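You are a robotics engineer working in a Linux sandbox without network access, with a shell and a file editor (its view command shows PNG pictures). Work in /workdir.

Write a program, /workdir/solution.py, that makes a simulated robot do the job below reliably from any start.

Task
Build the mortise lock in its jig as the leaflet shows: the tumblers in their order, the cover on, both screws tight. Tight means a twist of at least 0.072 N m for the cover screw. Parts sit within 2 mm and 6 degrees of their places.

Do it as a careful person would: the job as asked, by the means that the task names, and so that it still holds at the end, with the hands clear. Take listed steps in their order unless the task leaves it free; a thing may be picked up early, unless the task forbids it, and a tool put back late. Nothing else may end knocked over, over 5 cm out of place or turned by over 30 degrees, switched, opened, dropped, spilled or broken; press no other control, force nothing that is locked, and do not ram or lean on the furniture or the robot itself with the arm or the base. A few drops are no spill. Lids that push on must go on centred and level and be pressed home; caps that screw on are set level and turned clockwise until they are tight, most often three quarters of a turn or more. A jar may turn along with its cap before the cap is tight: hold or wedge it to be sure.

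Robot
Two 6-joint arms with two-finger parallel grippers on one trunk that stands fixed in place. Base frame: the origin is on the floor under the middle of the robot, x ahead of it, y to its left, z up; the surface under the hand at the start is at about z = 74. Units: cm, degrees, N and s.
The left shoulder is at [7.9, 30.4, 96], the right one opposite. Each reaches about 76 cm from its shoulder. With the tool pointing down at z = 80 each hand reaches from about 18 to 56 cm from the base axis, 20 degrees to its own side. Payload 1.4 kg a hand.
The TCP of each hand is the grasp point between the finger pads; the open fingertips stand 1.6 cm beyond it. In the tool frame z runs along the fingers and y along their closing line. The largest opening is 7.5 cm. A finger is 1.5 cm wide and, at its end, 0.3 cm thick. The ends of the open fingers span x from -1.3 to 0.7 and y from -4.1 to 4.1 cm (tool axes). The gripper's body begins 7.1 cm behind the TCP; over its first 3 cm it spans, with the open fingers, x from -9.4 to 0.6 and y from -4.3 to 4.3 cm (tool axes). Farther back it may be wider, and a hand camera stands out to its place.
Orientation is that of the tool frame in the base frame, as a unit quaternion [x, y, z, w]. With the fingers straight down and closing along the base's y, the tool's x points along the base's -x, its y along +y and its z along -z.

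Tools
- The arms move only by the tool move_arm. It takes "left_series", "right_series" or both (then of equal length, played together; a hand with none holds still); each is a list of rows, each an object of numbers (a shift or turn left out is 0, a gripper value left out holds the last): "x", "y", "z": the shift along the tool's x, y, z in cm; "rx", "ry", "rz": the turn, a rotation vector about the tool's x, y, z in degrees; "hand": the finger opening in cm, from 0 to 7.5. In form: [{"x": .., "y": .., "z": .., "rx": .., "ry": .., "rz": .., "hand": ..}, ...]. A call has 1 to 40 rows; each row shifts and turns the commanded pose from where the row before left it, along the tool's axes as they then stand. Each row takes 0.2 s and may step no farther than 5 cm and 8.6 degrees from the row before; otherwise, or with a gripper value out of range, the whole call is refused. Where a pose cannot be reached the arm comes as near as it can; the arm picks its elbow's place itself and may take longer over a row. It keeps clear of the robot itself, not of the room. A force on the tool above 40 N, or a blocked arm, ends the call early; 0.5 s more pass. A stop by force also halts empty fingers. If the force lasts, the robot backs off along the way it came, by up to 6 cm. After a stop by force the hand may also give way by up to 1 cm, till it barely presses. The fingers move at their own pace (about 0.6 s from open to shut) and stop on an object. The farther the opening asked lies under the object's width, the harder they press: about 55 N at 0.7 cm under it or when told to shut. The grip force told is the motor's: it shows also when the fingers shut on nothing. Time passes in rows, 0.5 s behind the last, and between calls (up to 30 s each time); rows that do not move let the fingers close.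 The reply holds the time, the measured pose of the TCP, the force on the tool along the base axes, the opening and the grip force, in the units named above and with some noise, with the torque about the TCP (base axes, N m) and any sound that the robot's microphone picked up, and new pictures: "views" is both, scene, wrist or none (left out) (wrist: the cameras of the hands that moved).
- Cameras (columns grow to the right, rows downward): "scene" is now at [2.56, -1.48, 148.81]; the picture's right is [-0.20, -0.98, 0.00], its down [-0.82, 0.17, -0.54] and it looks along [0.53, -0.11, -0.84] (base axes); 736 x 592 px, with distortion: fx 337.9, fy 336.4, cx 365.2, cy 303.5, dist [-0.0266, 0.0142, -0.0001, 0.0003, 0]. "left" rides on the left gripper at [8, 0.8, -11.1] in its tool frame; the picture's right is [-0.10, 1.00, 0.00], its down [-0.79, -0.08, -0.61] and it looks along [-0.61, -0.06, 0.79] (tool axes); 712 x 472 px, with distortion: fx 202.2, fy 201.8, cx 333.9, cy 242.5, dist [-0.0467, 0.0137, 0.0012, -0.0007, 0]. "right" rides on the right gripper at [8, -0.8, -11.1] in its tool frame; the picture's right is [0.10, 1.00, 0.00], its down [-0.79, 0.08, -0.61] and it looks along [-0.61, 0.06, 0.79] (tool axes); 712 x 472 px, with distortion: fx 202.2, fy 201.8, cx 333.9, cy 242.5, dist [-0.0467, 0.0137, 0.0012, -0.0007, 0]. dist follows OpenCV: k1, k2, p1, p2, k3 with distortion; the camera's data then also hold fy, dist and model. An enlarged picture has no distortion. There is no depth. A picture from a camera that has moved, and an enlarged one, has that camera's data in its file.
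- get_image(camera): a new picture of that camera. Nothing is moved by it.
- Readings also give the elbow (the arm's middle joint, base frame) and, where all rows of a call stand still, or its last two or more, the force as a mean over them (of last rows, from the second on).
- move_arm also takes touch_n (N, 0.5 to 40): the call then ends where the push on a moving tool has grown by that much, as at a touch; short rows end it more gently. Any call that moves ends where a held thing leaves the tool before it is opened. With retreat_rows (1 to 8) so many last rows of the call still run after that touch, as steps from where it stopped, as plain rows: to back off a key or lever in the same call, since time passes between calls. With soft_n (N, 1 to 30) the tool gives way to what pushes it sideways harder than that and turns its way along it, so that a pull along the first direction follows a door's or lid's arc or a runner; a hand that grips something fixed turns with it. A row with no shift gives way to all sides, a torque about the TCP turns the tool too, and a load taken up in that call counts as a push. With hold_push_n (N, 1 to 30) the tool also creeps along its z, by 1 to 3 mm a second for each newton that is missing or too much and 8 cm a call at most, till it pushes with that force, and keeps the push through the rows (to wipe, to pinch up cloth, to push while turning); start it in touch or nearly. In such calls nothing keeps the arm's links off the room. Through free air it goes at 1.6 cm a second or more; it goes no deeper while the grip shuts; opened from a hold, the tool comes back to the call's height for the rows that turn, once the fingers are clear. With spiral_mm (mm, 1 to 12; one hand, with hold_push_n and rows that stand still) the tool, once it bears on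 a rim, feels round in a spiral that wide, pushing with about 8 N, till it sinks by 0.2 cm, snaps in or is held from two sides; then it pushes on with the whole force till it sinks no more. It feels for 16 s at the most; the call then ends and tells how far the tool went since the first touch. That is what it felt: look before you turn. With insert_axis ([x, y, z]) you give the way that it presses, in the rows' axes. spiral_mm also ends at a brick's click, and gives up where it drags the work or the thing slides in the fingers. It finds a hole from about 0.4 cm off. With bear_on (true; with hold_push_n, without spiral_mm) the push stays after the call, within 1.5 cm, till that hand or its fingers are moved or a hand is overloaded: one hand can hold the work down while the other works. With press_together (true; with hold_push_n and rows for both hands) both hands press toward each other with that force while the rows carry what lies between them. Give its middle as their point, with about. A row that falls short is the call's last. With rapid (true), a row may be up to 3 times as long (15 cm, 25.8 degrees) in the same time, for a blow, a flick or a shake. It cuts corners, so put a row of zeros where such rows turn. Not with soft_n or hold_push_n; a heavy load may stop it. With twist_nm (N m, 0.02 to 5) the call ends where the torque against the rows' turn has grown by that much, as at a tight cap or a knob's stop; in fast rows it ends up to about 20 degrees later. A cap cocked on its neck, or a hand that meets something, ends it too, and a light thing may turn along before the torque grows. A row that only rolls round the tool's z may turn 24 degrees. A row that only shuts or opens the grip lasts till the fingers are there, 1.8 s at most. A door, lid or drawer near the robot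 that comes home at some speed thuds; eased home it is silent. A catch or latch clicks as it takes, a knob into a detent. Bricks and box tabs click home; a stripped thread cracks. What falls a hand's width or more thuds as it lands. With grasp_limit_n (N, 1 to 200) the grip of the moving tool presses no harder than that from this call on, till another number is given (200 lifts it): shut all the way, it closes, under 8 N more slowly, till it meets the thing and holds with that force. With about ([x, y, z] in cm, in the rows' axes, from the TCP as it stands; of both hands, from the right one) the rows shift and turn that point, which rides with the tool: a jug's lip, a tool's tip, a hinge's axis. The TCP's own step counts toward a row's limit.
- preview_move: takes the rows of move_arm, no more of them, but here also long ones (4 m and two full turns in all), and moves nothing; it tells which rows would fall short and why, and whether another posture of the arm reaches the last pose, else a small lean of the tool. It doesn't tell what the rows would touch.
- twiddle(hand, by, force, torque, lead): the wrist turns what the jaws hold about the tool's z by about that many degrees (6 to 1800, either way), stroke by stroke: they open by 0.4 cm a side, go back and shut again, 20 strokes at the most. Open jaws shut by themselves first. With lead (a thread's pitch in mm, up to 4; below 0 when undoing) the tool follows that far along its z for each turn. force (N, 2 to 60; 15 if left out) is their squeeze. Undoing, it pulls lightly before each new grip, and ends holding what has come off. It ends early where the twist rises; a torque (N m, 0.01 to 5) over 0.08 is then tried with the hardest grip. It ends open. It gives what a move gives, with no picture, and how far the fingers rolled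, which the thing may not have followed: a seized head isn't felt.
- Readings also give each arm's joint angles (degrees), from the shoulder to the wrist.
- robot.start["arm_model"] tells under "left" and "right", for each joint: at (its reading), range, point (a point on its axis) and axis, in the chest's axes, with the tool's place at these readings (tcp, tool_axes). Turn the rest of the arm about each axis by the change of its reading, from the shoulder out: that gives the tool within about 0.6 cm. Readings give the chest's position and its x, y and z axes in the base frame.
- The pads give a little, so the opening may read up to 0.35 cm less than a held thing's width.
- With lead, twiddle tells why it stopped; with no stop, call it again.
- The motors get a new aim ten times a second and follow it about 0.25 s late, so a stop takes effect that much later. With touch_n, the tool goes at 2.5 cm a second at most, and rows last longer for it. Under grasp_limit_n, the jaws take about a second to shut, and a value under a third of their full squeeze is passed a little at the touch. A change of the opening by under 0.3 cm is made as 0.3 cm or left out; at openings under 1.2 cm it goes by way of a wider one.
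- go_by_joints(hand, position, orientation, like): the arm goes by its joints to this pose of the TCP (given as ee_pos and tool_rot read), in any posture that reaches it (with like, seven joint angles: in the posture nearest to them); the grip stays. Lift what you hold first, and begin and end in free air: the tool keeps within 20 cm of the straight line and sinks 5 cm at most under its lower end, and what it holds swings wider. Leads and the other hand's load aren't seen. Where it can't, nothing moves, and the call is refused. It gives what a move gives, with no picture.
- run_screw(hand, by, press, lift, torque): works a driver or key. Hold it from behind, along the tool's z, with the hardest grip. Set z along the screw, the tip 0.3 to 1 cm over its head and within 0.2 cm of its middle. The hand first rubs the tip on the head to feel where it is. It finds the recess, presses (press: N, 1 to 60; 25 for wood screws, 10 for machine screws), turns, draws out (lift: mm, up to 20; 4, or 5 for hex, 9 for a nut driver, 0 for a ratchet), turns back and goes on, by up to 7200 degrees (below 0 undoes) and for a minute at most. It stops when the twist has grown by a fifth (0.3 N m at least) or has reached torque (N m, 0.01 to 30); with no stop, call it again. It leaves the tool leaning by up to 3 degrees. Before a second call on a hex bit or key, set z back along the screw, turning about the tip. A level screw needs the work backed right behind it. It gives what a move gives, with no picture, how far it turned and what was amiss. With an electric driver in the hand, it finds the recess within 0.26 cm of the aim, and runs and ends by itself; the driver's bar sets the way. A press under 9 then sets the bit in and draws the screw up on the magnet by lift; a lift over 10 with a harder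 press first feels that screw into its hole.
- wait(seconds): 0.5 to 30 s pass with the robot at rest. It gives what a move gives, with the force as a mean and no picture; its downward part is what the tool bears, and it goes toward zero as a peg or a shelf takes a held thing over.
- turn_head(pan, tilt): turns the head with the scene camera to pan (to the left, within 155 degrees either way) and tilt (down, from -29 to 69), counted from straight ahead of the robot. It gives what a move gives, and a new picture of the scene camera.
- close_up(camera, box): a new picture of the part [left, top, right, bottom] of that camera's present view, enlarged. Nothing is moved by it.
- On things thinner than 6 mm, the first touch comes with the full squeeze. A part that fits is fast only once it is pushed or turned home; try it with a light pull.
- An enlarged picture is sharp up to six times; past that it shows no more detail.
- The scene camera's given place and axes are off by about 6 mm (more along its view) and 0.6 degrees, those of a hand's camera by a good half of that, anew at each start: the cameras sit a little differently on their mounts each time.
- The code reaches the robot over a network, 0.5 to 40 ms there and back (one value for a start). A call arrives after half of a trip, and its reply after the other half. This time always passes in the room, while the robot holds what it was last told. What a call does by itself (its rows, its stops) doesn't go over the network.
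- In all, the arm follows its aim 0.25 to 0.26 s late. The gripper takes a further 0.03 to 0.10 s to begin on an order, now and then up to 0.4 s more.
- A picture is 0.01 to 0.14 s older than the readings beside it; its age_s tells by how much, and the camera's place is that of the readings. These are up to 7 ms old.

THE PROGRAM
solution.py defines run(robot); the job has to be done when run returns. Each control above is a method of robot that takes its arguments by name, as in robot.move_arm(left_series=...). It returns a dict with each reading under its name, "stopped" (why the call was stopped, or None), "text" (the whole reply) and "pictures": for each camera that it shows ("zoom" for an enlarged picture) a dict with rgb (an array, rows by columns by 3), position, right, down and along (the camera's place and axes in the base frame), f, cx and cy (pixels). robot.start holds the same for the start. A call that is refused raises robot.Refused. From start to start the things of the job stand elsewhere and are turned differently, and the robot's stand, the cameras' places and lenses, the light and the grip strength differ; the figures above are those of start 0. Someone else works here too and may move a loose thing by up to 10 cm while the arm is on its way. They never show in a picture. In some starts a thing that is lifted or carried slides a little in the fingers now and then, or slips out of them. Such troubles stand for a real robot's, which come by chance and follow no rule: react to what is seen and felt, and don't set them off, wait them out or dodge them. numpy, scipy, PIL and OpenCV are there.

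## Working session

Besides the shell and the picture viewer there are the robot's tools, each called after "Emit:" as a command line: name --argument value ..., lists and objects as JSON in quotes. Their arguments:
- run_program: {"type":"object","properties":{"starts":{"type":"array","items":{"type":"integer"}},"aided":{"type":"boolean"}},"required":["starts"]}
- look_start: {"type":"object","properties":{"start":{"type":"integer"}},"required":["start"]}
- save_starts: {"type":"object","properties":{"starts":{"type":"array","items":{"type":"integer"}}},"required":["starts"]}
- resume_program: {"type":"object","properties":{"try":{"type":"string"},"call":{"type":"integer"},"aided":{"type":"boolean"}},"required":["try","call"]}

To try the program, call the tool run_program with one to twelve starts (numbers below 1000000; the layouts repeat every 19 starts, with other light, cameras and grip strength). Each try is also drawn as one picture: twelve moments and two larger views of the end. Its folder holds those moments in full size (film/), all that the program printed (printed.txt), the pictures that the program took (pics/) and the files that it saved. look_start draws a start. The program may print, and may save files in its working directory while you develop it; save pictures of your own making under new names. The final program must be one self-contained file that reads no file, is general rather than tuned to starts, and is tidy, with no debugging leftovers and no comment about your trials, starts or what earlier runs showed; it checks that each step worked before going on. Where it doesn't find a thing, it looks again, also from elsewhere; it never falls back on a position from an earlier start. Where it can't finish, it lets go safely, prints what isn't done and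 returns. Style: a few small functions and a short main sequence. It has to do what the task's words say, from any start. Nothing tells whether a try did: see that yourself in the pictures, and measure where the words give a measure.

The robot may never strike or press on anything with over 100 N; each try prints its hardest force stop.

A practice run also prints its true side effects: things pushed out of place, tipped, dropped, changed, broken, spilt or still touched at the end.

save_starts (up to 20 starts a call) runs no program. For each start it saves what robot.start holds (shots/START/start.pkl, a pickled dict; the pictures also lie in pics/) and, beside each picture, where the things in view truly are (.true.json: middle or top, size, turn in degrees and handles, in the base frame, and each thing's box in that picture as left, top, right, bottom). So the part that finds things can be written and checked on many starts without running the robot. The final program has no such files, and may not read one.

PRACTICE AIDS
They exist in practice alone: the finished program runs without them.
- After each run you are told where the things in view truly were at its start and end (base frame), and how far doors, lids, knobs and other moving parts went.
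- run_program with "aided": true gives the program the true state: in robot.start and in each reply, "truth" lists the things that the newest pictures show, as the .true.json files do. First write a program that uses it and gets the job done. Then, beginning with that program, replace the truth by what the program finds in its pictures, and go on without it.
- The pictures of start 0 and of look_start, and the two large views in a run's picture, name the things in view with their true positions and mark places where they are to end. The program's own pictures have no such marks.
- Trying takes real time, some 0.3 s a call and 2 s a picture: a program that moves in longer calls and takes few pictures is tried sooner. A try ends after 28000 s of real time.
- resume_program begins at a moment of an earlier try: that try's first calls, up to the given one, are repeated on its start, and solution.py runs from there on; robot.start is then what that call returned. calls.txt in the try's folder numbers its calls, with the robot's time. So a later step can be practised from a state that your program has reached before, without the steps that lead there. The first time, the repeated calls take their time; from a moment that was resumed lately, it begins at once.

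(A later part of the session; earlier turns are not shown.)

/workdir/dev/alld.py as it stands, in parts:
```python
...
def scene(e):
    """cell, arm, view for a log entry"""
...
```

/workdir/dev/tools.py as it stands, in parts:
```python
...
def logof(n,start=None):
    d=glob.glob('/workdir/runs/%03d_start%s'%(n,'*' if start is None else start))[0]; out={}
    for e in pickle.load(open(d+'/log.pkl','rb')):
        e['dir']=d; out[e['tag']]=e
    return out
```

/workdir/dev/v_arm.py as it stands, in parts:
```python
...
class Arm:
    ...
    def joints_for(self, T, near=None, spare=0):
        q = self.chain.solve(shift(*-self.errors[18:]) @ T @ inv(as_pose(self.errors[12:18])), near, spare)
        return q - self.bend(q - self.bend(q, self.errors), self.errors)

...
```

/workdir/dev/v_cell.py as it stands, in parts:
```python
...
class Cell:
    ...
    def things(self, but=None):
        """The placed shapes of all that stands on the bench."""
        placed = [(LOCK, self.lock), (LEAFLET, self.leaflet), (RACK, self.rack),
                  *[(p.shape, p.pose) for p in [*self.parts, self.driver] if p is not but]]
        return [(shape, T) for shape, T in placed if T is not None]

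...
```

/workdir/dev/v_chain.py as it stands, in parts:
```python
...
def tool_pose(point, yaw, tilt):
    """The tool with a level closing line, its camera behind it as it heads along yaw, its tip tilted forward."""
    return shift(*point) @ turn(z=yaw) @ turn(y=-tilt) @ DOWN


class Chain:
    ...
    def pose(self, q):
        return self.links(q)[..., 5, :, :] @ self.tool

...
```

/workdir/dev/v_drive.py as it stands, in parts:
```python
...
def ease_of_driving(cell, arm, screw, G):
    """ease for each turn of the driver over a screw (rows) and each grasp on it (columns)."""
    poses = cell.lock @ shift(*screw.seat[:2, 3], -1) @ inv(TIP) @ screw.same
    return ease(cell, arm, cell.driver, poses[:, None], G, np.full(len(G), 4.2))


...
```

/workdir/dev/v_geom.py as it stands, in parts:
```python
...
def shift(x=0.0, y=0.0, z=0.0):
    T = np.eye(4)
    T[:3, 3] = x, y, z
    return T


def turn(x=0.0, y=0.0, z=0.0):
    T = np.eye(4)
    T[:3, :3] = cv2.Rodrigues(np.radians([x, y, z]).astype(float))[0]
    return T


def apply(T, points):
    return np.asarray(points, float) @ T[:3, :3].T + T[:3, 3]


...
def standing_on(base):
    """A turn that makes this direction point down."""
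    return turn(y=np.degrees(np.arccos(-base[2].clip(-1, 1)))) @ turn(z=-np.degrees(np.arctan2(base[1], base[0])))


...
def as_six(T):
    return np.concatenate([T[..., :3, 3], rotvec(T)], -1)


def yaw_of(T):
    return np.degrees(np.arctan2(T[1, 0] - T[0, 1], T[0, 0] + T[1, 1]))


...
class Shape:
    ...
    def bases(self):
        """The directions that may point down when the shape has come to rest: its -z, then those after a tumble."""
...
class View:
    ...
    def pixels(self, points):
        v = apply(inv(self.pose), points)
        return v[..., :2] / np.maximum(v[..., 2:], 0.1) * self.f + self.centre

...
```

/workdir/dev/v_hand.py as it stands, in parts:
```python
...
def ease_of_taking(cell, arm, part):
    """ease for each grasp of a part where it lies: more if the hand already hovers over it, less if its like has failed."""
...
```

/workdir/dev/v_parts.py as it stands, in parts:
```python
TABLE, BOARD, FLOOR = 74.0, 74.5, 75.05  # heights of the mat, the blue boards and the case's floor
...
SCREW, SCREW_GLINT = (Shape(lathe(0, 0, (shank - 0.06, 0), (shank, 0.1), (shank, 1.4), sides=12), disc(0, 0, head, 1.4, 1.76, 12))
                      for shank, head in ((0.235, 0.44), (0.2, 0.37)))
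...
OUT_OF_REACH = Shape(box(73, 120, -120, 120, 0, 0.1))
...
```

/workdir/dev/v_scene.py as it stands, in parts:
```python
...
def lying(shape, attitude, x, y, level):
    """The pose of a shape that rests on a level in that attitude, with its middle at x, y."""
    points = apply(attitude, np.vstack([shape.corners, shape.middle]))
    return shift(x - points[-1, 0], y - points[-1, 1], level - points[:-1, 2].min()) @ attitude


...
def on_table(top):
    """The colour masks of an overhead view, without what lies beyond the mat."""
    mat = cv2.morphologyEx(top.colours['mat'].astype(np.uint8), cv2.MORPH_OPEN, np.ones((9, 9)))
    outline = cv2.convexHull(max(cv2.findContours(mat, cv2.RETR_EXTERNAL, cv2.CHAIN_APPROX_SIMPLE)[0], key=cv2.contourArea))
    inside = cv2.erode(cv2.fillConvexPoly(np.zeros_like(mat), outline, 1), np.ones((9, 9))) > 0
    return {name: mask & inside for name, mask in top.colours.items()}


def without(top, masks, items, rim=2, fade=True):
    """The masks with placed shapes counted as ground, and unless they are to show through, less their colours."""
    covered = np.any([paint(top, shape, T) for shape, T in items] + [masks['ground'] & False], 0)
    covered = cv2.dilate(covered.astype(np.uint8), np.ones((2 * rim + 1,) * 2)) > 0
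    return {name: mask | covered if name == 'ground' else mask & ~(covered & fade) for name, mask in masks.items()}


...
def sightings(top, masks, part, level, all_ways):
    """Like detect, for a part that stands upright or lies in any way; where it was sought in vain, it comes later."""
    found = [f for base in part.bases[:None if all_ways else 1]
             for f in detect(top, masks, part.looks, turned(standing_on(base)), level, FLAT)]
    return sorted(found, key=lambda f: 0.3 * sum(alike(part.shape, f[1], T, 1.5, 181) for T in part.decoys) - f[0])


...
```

View /tmp/a.png

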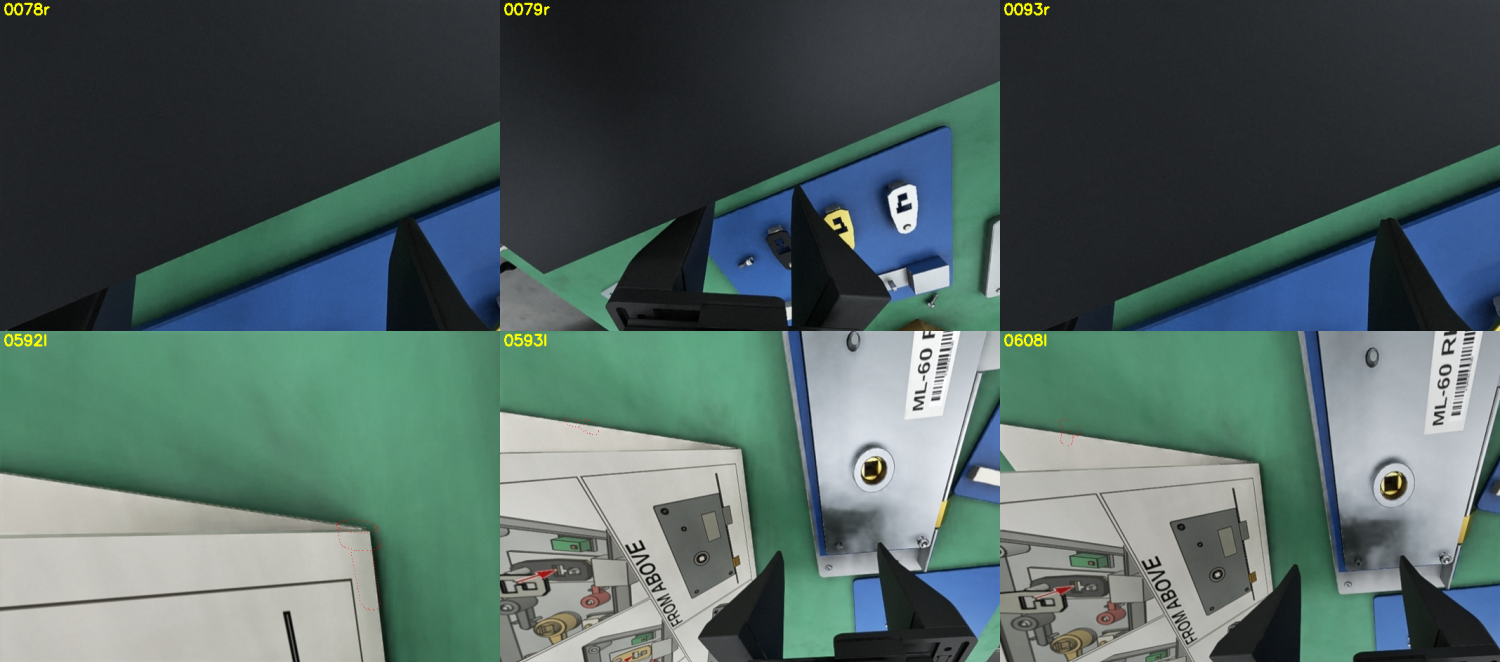

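```bash
cd /workdir/dev; cat > t21.py <<'EOF'
from alld import *
import alld
alld.say=lambda *a: None
L=logof(54,'86'); cell,_,_=scene(L['end']); arm=cell.arms[1]; d=cell.driver
print(arm.chain.low,arm.chain.high,as_six(d.pose))
for tw in 0,10,20,30:
  for depth in 3.5,:
    out=[]
    for tilt in range(60,100,6):
        G=tool_pose((0,0,-depth),0,tilt)
        q=arm.joints_for(d.pose@turn(z=tw)@G); q2=arm.joints_for(shift(z=8.2)@d.pose@turn(z=tw)@G)
        e=[ease_of_driving(cell,arm,s,G[None]).max() for s in cell.screws]
        out.append('t%d e%.0f/%.0f j4 %.0f drv %.1f %.1f'%(tilt,q[2],q2[2],q[3],*e))
    print(tw,depth,' | '.join(out))
L=logof(54,'87'); cell,_,v=scene(L['0605top']); cell.top=v
s=cell.screws[1]
s.pose=lying(SCREW,turn(z=-9+90)@standing_on(s.bases[0]),66.1,-39.4,TABLE)
for yaw in 81,-99:
    s.pose=lying(SCREW,turn(z=yaw)@standing_on(s.bases[0]),66.1,-39.4,TABLE)
    m=ease_of_taking(cell,cell.arms[1],s); print(np.isfinite(m).sum(),m.max())
masks=on_table(v)
known=[*cell.things(but=s),(OUT_OF_REACH,shift(z=TABLE))]
for rim in 8,3:
    free=without(v,masks,known,rim)
    print([( round(sc,2),apply(T,SCREW.middle).round(1),round(yaw_of(T))) for sc,T in sightings(v,free,s,s.level,False)])
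p=v.pixels(np.array([66,-39.5,74.3])).astype(int)
A=v.rgb[p[1]-50:p[1]+50,p[0]-60:p[0]+60]
B=[np.dstack([without(v,masks,known,rim)[k][p[1]-50:p[1]+50,p[0]-60:p[0]+60]*255 for k in ('grey','ground','gold')]).astype(np.uint8) for rim in (8,3,0)]
cv2.imwrite('/tmp/a.png',cv2.resize(np.hstack([A,*B])[...,::-1],None,fx=3,fy=3,interpolation=cv2.INTER_NEAREST))
EOF
python3 t21.py
```

```text
[-110.  -83.   30.  -83.    7. -113.] [110. 113. 170.  83. 173. 113.] [ 77.456 -30.207  96.6    -0.001  -0.018 -32.138]
0 3.5 t60 enan/nan j4 nan drv 4.8 4.8 | t66 enan/nan j4 nan drv 4.6 4.6 | t72 enan/nan j4 nan drv 4.4 4.4 | t78 e32/nan j4 -0 drv -inf -inf | t84 e43/nan j4 -16 drv -inf -inf | t90 e49/41 j4 -30 drv -inf -inf | t96 e50/46 j4 -42 drv -inf -inf
10 3.5 t60 enan/nan j4 nan drv 4.8 4.8 | t66 enan/nan j4 nan drv 4.6 4.6 | t72 e35/nan j4 6 drv 4.4 4.4 | t78 e48/nan j4 -10 drv -inf -inf | t84 e55/46 j4 -24 drv -inf -inf | t90 e59/54 j4 -36 drv -inf -inf | t96 e61/58 j4 -47 drv -inf -inf
20 3.5 t60 enan/nan j4 nan drv 4.8 4.8 | t66 enan/nan j4 nan drv 4.6 4.6 | t72 e45/nan j4 -1 drv 4.4 4.4 | t78 e55/42 j4 -15 drv -inf -inf | t84 e62/53 j4 -28 drv -inf -inf | t90 e66/60 j4 -39 drv -inf -inf | t96 e67/64 j4 -49 drv -inf -inf
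30 3.5 t60 enan/nan j4 nan drv 4.8 4.8 | t66 e32/nan j4 13 drv 4.6 4.6 | t72 e49/nan j4 -4 drv 4.4 4.4 | t78 e58/46 j4 -17 drv -inf -inf | t84 e64/56 j4 -29 drv -inf -inf | t90 e68/63 j4 -40 drv -inf -inf | t96 e70/67 j4 -50 drv -inf -inf
0 -inf
0 -inf
[(1.45, array([ 36.8, -29.7,  74.6]), 101), (1.44, array([ 36.4, -24. ,  74.6]), 105), (1.43, array([47.6, 27.1, 74.6]), -168), (1.37, array([47.4, 27.1, 74.6]), 0), (1.3, array([38. , 32.6, 74.6]), 146), (1.28, array([68.1,  3.5, 74.6]), -7)]
[(1.63, array([ 66.1, -39.4,  74.6]), 116), (1.45, array([ 36.8, -29.7,  74.6]), 101), (1.43, array([47.6, 27.1, 74.6]), -168), (1.37, array([47.4, 27.1, 74.6]), 0), (1.34, array([66.3,  3.9, 74.6]), -7), (1.3, array([38. , 32.6, 74.6]), 146)]
```

View /tmp/a.png

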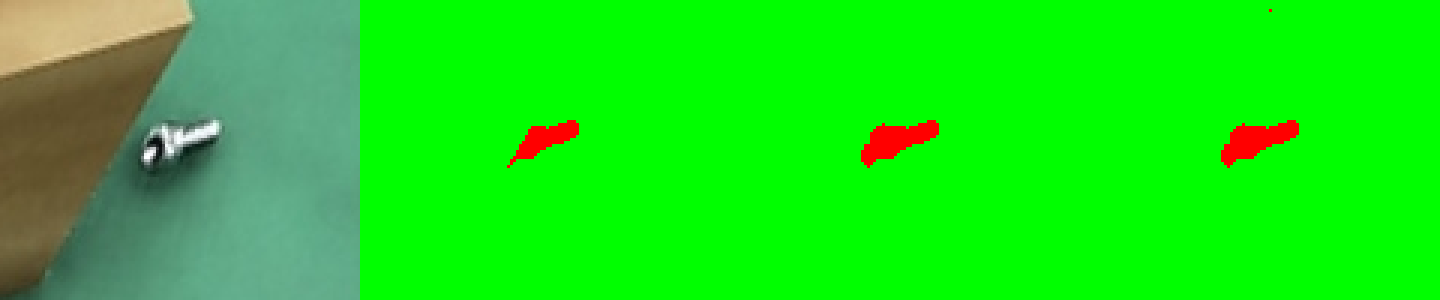

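```bash
cd /workdir/dev; ./lg 054_start86 "^left_\|^right_[gjt]\| lock 0\|guesses\|refine" | sed -n '/=== motor/,/=== latch/p' | cut -c1-130 | head -50; ./lg 054_start86 "^left_\|^right_[gjt]\| lock 0\|guesses\|refine" | sed -n '/=== follower/,/=== cam/p' | cut -c1-130 | head -24
```

```text
77 ===== motor
77 choose_move motor left w 1.8 pick h31 t26 place h-100 t30 e84
79 seated False [ 3.15 22.59 -.53 -17.58 6.65 -150.52]
79 noted False [ 3.28 22.57 -.52 -17.47 6.86 -150.52]
79 spot motor True [55.56 19.39 75.22] yaw -151 down [-.19 .14 -.97]
79 choose_move motor left w 1.8 pick h28 t25 place h-100 t36 e85
82 settle 12,6,19 -3,1,-5
84 at grasp [.04 .01 .01]
85 grip 0 1.7 28.7
92 grip 2.69 2.69 .0
93 choose_move motor right w 1.8 pick h80 t35 place h1 t36 e82
96 seated False [-7.71 12.17 -.76 1.5 -1.2 79.88]
96 noted False [-7.55 12.29 -.76 1.47 -1.22 79.88]
96 spot motor True [44.7 8.97 74.99] yaw 81 down [-.03 -.01 -1. ]
96 choose_move motor right w 1.8 pick h81 t32 place h1 t30 e73
99 settle 25,-15,18 6,3,-25
101 at grasp [-.08 -.09 -.09]
102 grip 0 1.72 28.4
106 post_observer h-70 t60 [5. 28. 14.] own [-14. -1. 7.]
110 settle 43,11,51 27,17,54
113 settle 11,6,37
116 seated False [-.01 -.02 .4 -.66 .37 .16]
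119 seated False [.07 -.01 .4 -.18 -1.3 .25]
122 seated False [.07 -.01 .4 .28 -.3 .04]
125 seated False [.07 -.01 .39 .53 .01 .01]
129 settle 19,24,77 8,33,63 13,1,51
132 settle 8,5,23
135 seated False [.1 .05 .52 .57 -.52 -.07]
138 seated False [.06 .03 .41 .72 -.76 -.11]
141 seated False [.06 .03 .41 .43 -.32 -.3 ]
144 seated False [.06 .04 .41 .56 -.19 -.23]
147 settle 32,28,96 9,11,43
151 settle 33,20,67 6,5,26
154 seated False [-.03 -. .41 -.15 .2 -.32]
157 seated False [.06 .03 .42 -.47 -1.1 -.21]
160 seated False [.06 .03 .41 .26 -.43 .05]
163 seated False [.07 .03 .41 .3 -.4 .03]
168 settle -5,7,60 18,17,74 24,8,58 8,21,54
178 settle -5,-1,8 16,-4,30 25,1,36 -3,-7,11 17,12,58 22,13,42 5,2,10 9,14,38
181 seated False [-.01 .03 .42 .87 .16 .29]
184 seated False [-. .02 .41 .77 .15 .29]
187 seated False [.07 . .4 .41 -.69 .26]
190 seated False [.07 . .41 -.48 -.3 -.05]
191 put_in:1620 < deliver:1785 < shift_part:1802 < fit_part:1817 < persist:1836 Setback('the motor does not go in')
192 grip 0 1.72 28.6
198 grip 2.72 2.72 .1
199 choose_move motor right w 1.8 pick h81 t32 place h1 t30 e73
201 seated False [-7.71 12.05 -.49 1.25 -1.43 79.89]
201 noted False [-7.55 12.17 -.49 1.22 -1.43 79.89]
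201 spot motor True [44.7 8.85 75.26] yaw 81 down [-.03 -. -1. ]
313 ===== follower
313 choose_move follower right w 2.27 pick h58 t24 place h-60 t24 e107
316 seated False [-18.25 11.59 -.39 1.21 -.81 115.24]
316 noted False [-16.58 14.22 -.4 1.15 -.86 115.24]
316 spot follower True [37.81 9.06 75.4 ] yaw 118 down [-.02 . -1. ]
316 choose_move follower right w 2.27 pick h58 t25 place h-60 t24 e107
319 settle 34,28,34 3,1,-5
322 at grasp [-.02 -.05 -.04]
323 grip 0 2.18 27.4
330 grip 3.18 3.19 .1
331 choose_move follower right w 2.27 pick h45 t36 place h48 t36 e75
333 seated False [-17.21 -54.38 -.67 -.52 -.62 -1.99]
333 noted False [-19.83 -53.5 -.66 -.55 -.6 -1.99]
333 spot follower True [38.85 -56.91 75.12] yaw 1 down [-.01 .01 -1. ]
333 choose_move follower right w 2.27 pick h46 t36 place h48 t36 e75
336 settle 4,18,-21 1,4,1
337 at grasp [-.22 .18 -.02]
338 grip 0 2.21 28.3
342 post_observer h-30 t44 [-11. 22. 20.] own [-9. -12. 5.]
346 settle 57,21,77 6,4,33
353 settle 20,1,35 25,8,38 16,16,46 19,-3,45 9,4,36
356 seated False [.06 . .55 2.52 -.2 -.41]
359 seated False [-.09 -.08 .36 6.65 -3.07 2.81]
362 seated True [-.12 -.09 .32 5.53 -4.38 2.67]
```

```bash
cd /workdir/dev; ./lg 054_start98 "^left_\|^right_\|^right j\|^chest\| lock 0\|guesses\|noted\|post_obs" | sed -n '/=== steel/,/=== driver/p' | cut -c1-150 | grep -v "settle\|grip " | head -90
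```

```text
435 ===== steel tumbler
435 choose_move steel tumbler right w 2.2 pick h-1 t18 place h-0 t18 e76
437 refine 0437r q .87 [. -. -. -.32 -.06 .04]
437 seated False [-15.35 -16.45 -.81 -.84 -.49 -.15]
437 spot steel tumbler True [36.7 -27.3 75.43] yaw -0 down [-.01 .02 -1. ]
437 choose_move steel tumbler right w 2.2 pick h-0 t19 place h-0 t18 e76
440 at grasp [.01 -.03 .14]
443 refine 0443r q .39 [-.07 -.08 -.32 -2.15 7.77 -2.74]
443 check_load:1493 < grasp:1477 < shift_part:1801 < fit_part:1817 < persist:1836 Setback('the steel tumbler is not in the fingers')
447 refine 0446r,0447l q .38 [.25 -.02 .01 -2.52 -6.42 -.65]
447 check_load:1493 < sight_load:1544 < put_in:1617 < deliver:1785 < shift_part:1795 < fit_part:1817 < persist:1836 Setback('the steel tumbler is not 
454 choose_move steel tumbler right w 2.2 pick h-0 t18 place h-0 t18 e76
456 refine 0456r q .88 [-.02 -. .02 -.31 .06 .06]
456 seated False [-15.26 -16.53 -.81 -.91 -.36 -.53]
456 spot steel tumbler True [36.78 -27.37 75.43] yaw -1 down [-.01 .02 -1. ]
456 choose_move steel tumbler right w 2.2 pick h-1 t18 place h-0 t18 e76
460 at grasp [.04 -.06 .13]
463 refine 0463r q .77 [.08 .01 -.03 1.79 .21 .41]
466 refine 0465r,0466l q .83 [-.04 .01 .02 -2.17 -.09 -.54]
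471 refine 0470r,0471l q .84 [-.01 .01 .01 -.17 -.2 .4 ]
478 refine 0477r,0478l q .82 [-. -. -.01 -.16 -.07 -.04]
478 seated True [-.02 -.05 .28 -.24 .36 -.04]
483 refine 0482r,0483l q .85 [-.02 -.09 .06 -1.15 .2 1.39]
483 seated True [-.02 -.09 .06 -1.15 .2 1.39]
483 ===== cover
483 choose_move cover right w 2.68 pick h124 t33 place h-30 t30 e58
485 refine 0485r q .85 [. -. -.01 -.03 -.03 .02]
485 refine 0485r q .85 [. -. -.01 -.06 -.02 .04]
485 seated False [-17.43 -7.48 -1.39 -.72 -7.07 154.77]
485 spot cover True [34.22 -13.72 76.07] yaw 155 down [-.01 .09 -1. ]
485 choose_move cover right w 2.68 pick h125 t33 place h-30 t30 e58
489 at grasp [.11 .01 .12]
492 refine 0492r q .84 [-.09 .15 -.04 .18 .18 -.1 ]
496 refine 0496l q .86 [.03 -.02 -.26 -.26 -.04 -.41]
501 refine 0501l q .86 [-.09 .08 .03 .36 .07 .26]
511 refine 0511l q .87 [.04 .02 .1 -.54 -.02 -.08]
511 seated True [.04 -.06 .05 -.59 .22 .08]
515 refine 0515l q .87 [.05 .07 -.05 .45 .14 -.02]
515 seated True [.05 .07 -.05 .45 .14 -.02]
515 ===== left screw
528 choose_move left screw right w .92 pick h-134 t-26 place h24 t54 e113
530 refine 0530r q .58 [.05 -.04 -. .04 -.03 2.9 ]
530 spot left screw True [30.81 -29.81 74.46] yaw -134 down [.99 . -.15]
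530 choose_move left screw right w .92 pick h-134 t-27 place h24 t54 e113
532 STOPPED move_arm stopped in row 2 (right hand): the force on the tool passed its limit at 40 N (the readings are from after the stop); the command
532 BLOCKED clock: 943.4
532 follow:691 < press:751 < feel_for_screw:1448 < grasp:1459 < shift_part:1801 < fit_part:1817 < persist:1836 Setback('the right arm was stopped: sto
532 choose_move left screw right w .92 pick h-134 t-27 place h24 t54 e113
534 refine 0534r q .59 [.03 -.09 . -.02 .03 7.74]
534 spot left screw True [30.8 -30.05 74.49] yaw -128 down [.99 . -.15]
534 choose_move left screw right w .92 pick h-128 t-30 place h-24 t52 e75
536 ground 74.24100109366032 74.59202406917218
542 at grasp [-.28 .38 .03]
543 STOPPED move_arm stopped in row 1 (right hand): the held thing left the tool; the commanded pose is now the measured one
545 grasp:1473 < shift_part:1801 < fit_part:1817 < persist:1836 Setback('the fingers did not close on the left screw')
545 choose_move left screw right w .92 pick h-128 t-30 place h-24 t52 e75
547 refine 0547r q .61 [-. .01 . .03 -.03 -1.93]
547 spot left screw True [31.01 -28.76 74.53] yaw -133 down [.98 . -.21]
547 choose_move left screw right w .92 pick h-133 t-28 place h-24 t50 e74
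549 ground 74.29640964186987 74.67762002542933
555 at grasp [-.06 -.01 -.12]
558 refine 0558r q .68 [.05 .08 -.14 3. -2.8 1.46]
562 refine 0561r,0562l q .82 [.26 -.08 -.03 .97 -2.17 -.36]
567 refine 0566r,0567l q .80 [-.11 .04 . -.08 1.01 -.17]
572 refine 0571r,0572l q .80 [.05 . .01 2.02 3.44 -.01]
572 seated False [.41 . .78 1.77 2.19 .17]
575 refine 0574r,0575l q .74 [.09 -.02 .01 -1.93 -1.35 .63]
575 seated False [.47 .01 .78 -1.64 -2.48 .77]
578 refine 0577r,0578l q .77 [-.01 -.02 -. .16 -3.92 -1.07]
578 seated False [.42 -.01 .77 -.35 -5.89 -1.36]
581 refine 0580r,0581l q .80 [-.02 . -.01 -.18 -.12 -.49]
581 seated False [.39 .04 .78 -.37 -1.91 -.85]
587 refine 0586r,0587l q .78 [-.11 .04 -. .51 .92 -.58]
595 refine 0594r,0595l q .79 [.07 -.01 .02 1.87 3.64 -.35]
595 seated False [.4 .02 .76 1.28 2.36 -.01]
598 refine 0597r,0598l q .79 [.07 -.03 .01 -.15 -.13 -.23]
598 seated False [.61 .04 .77 .04 -1.41 .01]
601 refine 0600r,0601l q .80 [-.02 .01 -. -.47 -.09 -.05]
601 seated False [.59 .05 .77 -.54 -1.54 -.04]
604 refine 0603r,0604l q .79 [.02 -. . .11 .23 -.11]
604 seated False [.64 .07 .77 -.33 -2.12 -.25]
609 refine 0608r,0609l q .81 [-.13 .05 . -.13 -1.03 . ]
618 refine 0617r,0618l q .75 [.16 -.06 -.01 .66 2.18 -.2 ]
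618 seated False [.13 .01 .61 .5 2.28 .15]
621 refine 0620r,0621l q .80 [-.07 .02 . .07 -.08 -.25]
621 seated False [.1 .05 .6 -.45 -.23 .05]
624 refine 0623r,0624l q .82 [.01 -. -. -.13 -.3 -.17]
624 seated False [.09 .03 .6 -.77 -.83 -.06]
627 refine 0626r,0627l q .83 [.05 -.02 .01 -1.71 -3.75 .12]
627 seated True [-.08 -.02 .14 -2.6 -3.7 .25]
```

```bash
cd /workdir/dev; ./lg 054_start98 "^left_\|^right_\|^right j\|^chest\| lock 0\|guesses\|noted\|post_obs\|refine" | sed -n '/=== right screw/,/=== driver/p' | cut -c1-170 | grep -v "grip " | head -70;  ./lg 054_start98 "^left_\|^right_\|^right j\|^chest\| lock 0\|guesses\|noted\|post_obs\|refine" | sed -n '/^555/,/^627/p' | cut -c1-170 
```

```text
632 ===== right screw
632 choose_move right screw right w .92 pick h-143 t-28 place h72 t52 e90
634 spot right screw True [37.27 -52.49 74.55] yaw -146 down [.98 -. -.21]
634 choose_move right screw right w .92 pick h-146 t-26 place h72 t52 e90
636 ground 73.75304313602807 74.69337593036376
640 settle -0,-19,10 -2,-4,-3
641 at grasp [.02 -.1 -.02]
645 STOPPED move_arm stopped in row 32 (right hand): the held thing left the tool; the commanded pose is now the measured one
645 BLOCKED clock: 1114.6
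645 follow:691 < glide:710 < travel:1115 < put_in:1614 < deliver:1785 < shift_part:1802 < fit_part:1817 < persist:1836 Setback('the right arm was stopped: stopped in row 
660 choose_move right screw right w .92 pick h30 t12 place h60 t12 e98
662 spot right screw False
663 spot right screw True [38.97 -27.16 74.6 ] yaw 174 down [.98 -. -.17]
663 choose_move right screw right w 1.8 pick h84 t-0 place h-10 t0 e94
665 spot right screw False
666 spot right screw True [50.56 -24.56 74.61] yaw 34 down [.98 . -.18]
666 choose_move right screw right w .92 pick h34 t24 place h20 t24 e126
668 spot right screw True [50.54 -24.62 74.61] yaw 33 down [.99 -. -.16]
670 ground 74.0863850629898 74.72357198739488
674 settle 9,19,1 3,8,14
675 at grasp [.05 . -.06]
684 choose_move right screw right w .92 pick h20 t-30 place h72 t50 e88
686 spot right screw True [32.89 -50.63 74.29] yaw 18 down [.98 . -.2 ]
686 choose_move right screw right w .92 pick h18 t-29 place h72 t50 e88
688 STOPPED move_arm stopped in row 2 (right hand): the force on the tool passed its limit at 40 N (the readings are from after the stop); the commanded pose is now the m
688 BLOCKED clock: 1180.6
688 follow:691 < press:751 < feel_for_screw:1448 < grasp:1459 < shift_part:1801 < fit_part:1817 < persist:1836 Setback('the right arm was stopped: stopped in row 2 (right
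688 choose_move right screw right w .92 pick h18 t-29 place h72 t50 e88
690 spot right screw True [32.76 -50.72 74.09] yaw 18 down [.99 . -.14]
690 choose_move right screw right w .92 pick h18 t-30 place h72 t52 e90
692 STOPPED move_arm stopped in row 2 (right hand): the force on the tool passed its limit at 40 N (the readings are from after the stop); the commanded pose is now the m
692 BLOCKED clock: 1185.3
692 follow:691 < press:751 < feel_for_screw:1448 < grasp:1459 < shift_part:1801 < fit_part:1817 < persist:1836 Setback('the right arm was stopped: stopped in row 2 (right
692 choose_move right screw right w .92 pick h18 t-30 place h72 t52 e90
694 spot right screw True [32.81 -50.73 74.24] yaw 18 down [.98 . -.2 ]
694 choose_move right screw right w .92 pick h18 t-28 place h72 t50 e88
696 ground 73.94073983835405 74.3818320475506
698 settle 
699 at grasp [-.07 .03 .02]
708 settle 33,15,52 33,1,51
711 settle 17,3,47
714 seated False [.53 -.35 .83 2.75 -.03 -.57]
717 seated False [.57 -.07 .84 1.46 -.56 .39]
720 seated False [.56 .08 .85 .47 -1.32 .63]
723 seated False [.55 .21 .85 2.43 -1.54 .4 ]
727 settle 4,-19,28 22,-12,31 10,4,33
731 settle 14,-7,41 15,2,28
734 seated False [-.02 .03 .54 7.02 -3.18 .39]
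737 seated False [.08 .04 .54 1.2 1.96 .11]
740 seated False [.31 -.03 .78 -5.96 2.08 .06]
743 seated False [.6 .16 .82 -8.09 -1.39 -.17]
750 settle 107,-29,241 99,-24,225 95,-24,223 115,-25,205 85,-22,164 81,-24,158
753 STOPPED move_arm stopped in row 5 (right hand): the force on the tool passed its limit at 42 N (the readings are from after the stop); the commanded pose is now the m
753 BLOCKED clock: 1272.0
753 follow:691 < settle:743 < settle:1965 < try_entry:1570 < <genexpr>:1618 < put_in:1618 < deliver:1785 < shift_part:1802 < fit_part:1817 < persist:1836 Setback('the rig
763 STOPPED move_arm stopped in row 6 (right hand): the force on the tool passed its limit at 41 N (the readings are from after the stop); the commanded pose is now the m
763 BLOCKED clock: 1290.6
763 follow:691 < settle:743 < settle:1965 < try_entry:1568 < <genexpr>:1618 < put_in:1618 < deliver:1785 < shift_part:1795 < fit_part:1817 < persist:1836 Setback('the rig
770 choose_move right screw right w .92 pick h17 t-28 place h72 t50 e91
772 spot right screw True [32.71 -50.56 74.06] yaw 17 down [.99 . -.12]
772 choose_move right screw right w .92 pick h17 t-31 place h72 t52 e92
774 ground 74.40813155291406 74.1452316901126
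776 settle 
777 at grasp [-.29 .15 .04]
786 settle 49,8,62 18,9,51
789 settle 16,3,46
792 seated True [.12 -.01 .4 -1.86 .24 .46]
795 seated True [.12 -.06 .42 .5 .71 .45]
798 seated True [.11 -.05 .42 1.21 .11 .25]
801 seated True [.08 -.04 .41 1.01 -.08 .65]
555 at grasp [-.06 -.01 -.12]
556 grip 0 .79 33.7
565 settle 30,-1,62 21,23,63 16,15,52
569 settle 9,18,23 14,14,41
572 seated False [.41 . .78 1.77 2.19 .17]
575 seated False [.47 .01 .78 -1.64 -2.48 .77]
578 seated False [.42 -.01 .77 -.35 -5.89 -1.36]
581 seated False [.39 .04 .78 -.37 -1.91 -.85]
585 settle 2,21,71 -7,15,46 11,21,35
592 settle 20,11,55 19,14,47 -8,5,49 -7,8,19 10,7,38
595 seated False [.4 .02 .76 1.28 2.36 -.01]
598 seated False [.61 .04 .77 .04 -1.41 .01]
601 seated False [.59 .05 .77 -.54 -1.54 -.04]
604 seated False [.64 .07 .77 -.33 -2.12 -.25]
607 settle -4,6,47 20,6,46
615 settle -5,14,29 -3,-7,20 12,20,33 21,17,46 -18,-5,16 7,8,28
618 seated False [.13 .01 .61 .5 2.28 .15]
621 seated False [.1 .05 .6 -.45 -.23 .05]
624 seated False [.09 .03 .6 -.77 -.83 -.06]
627 seated True [-.08 -.02 .14 -2.6 -3.7 .25]
```

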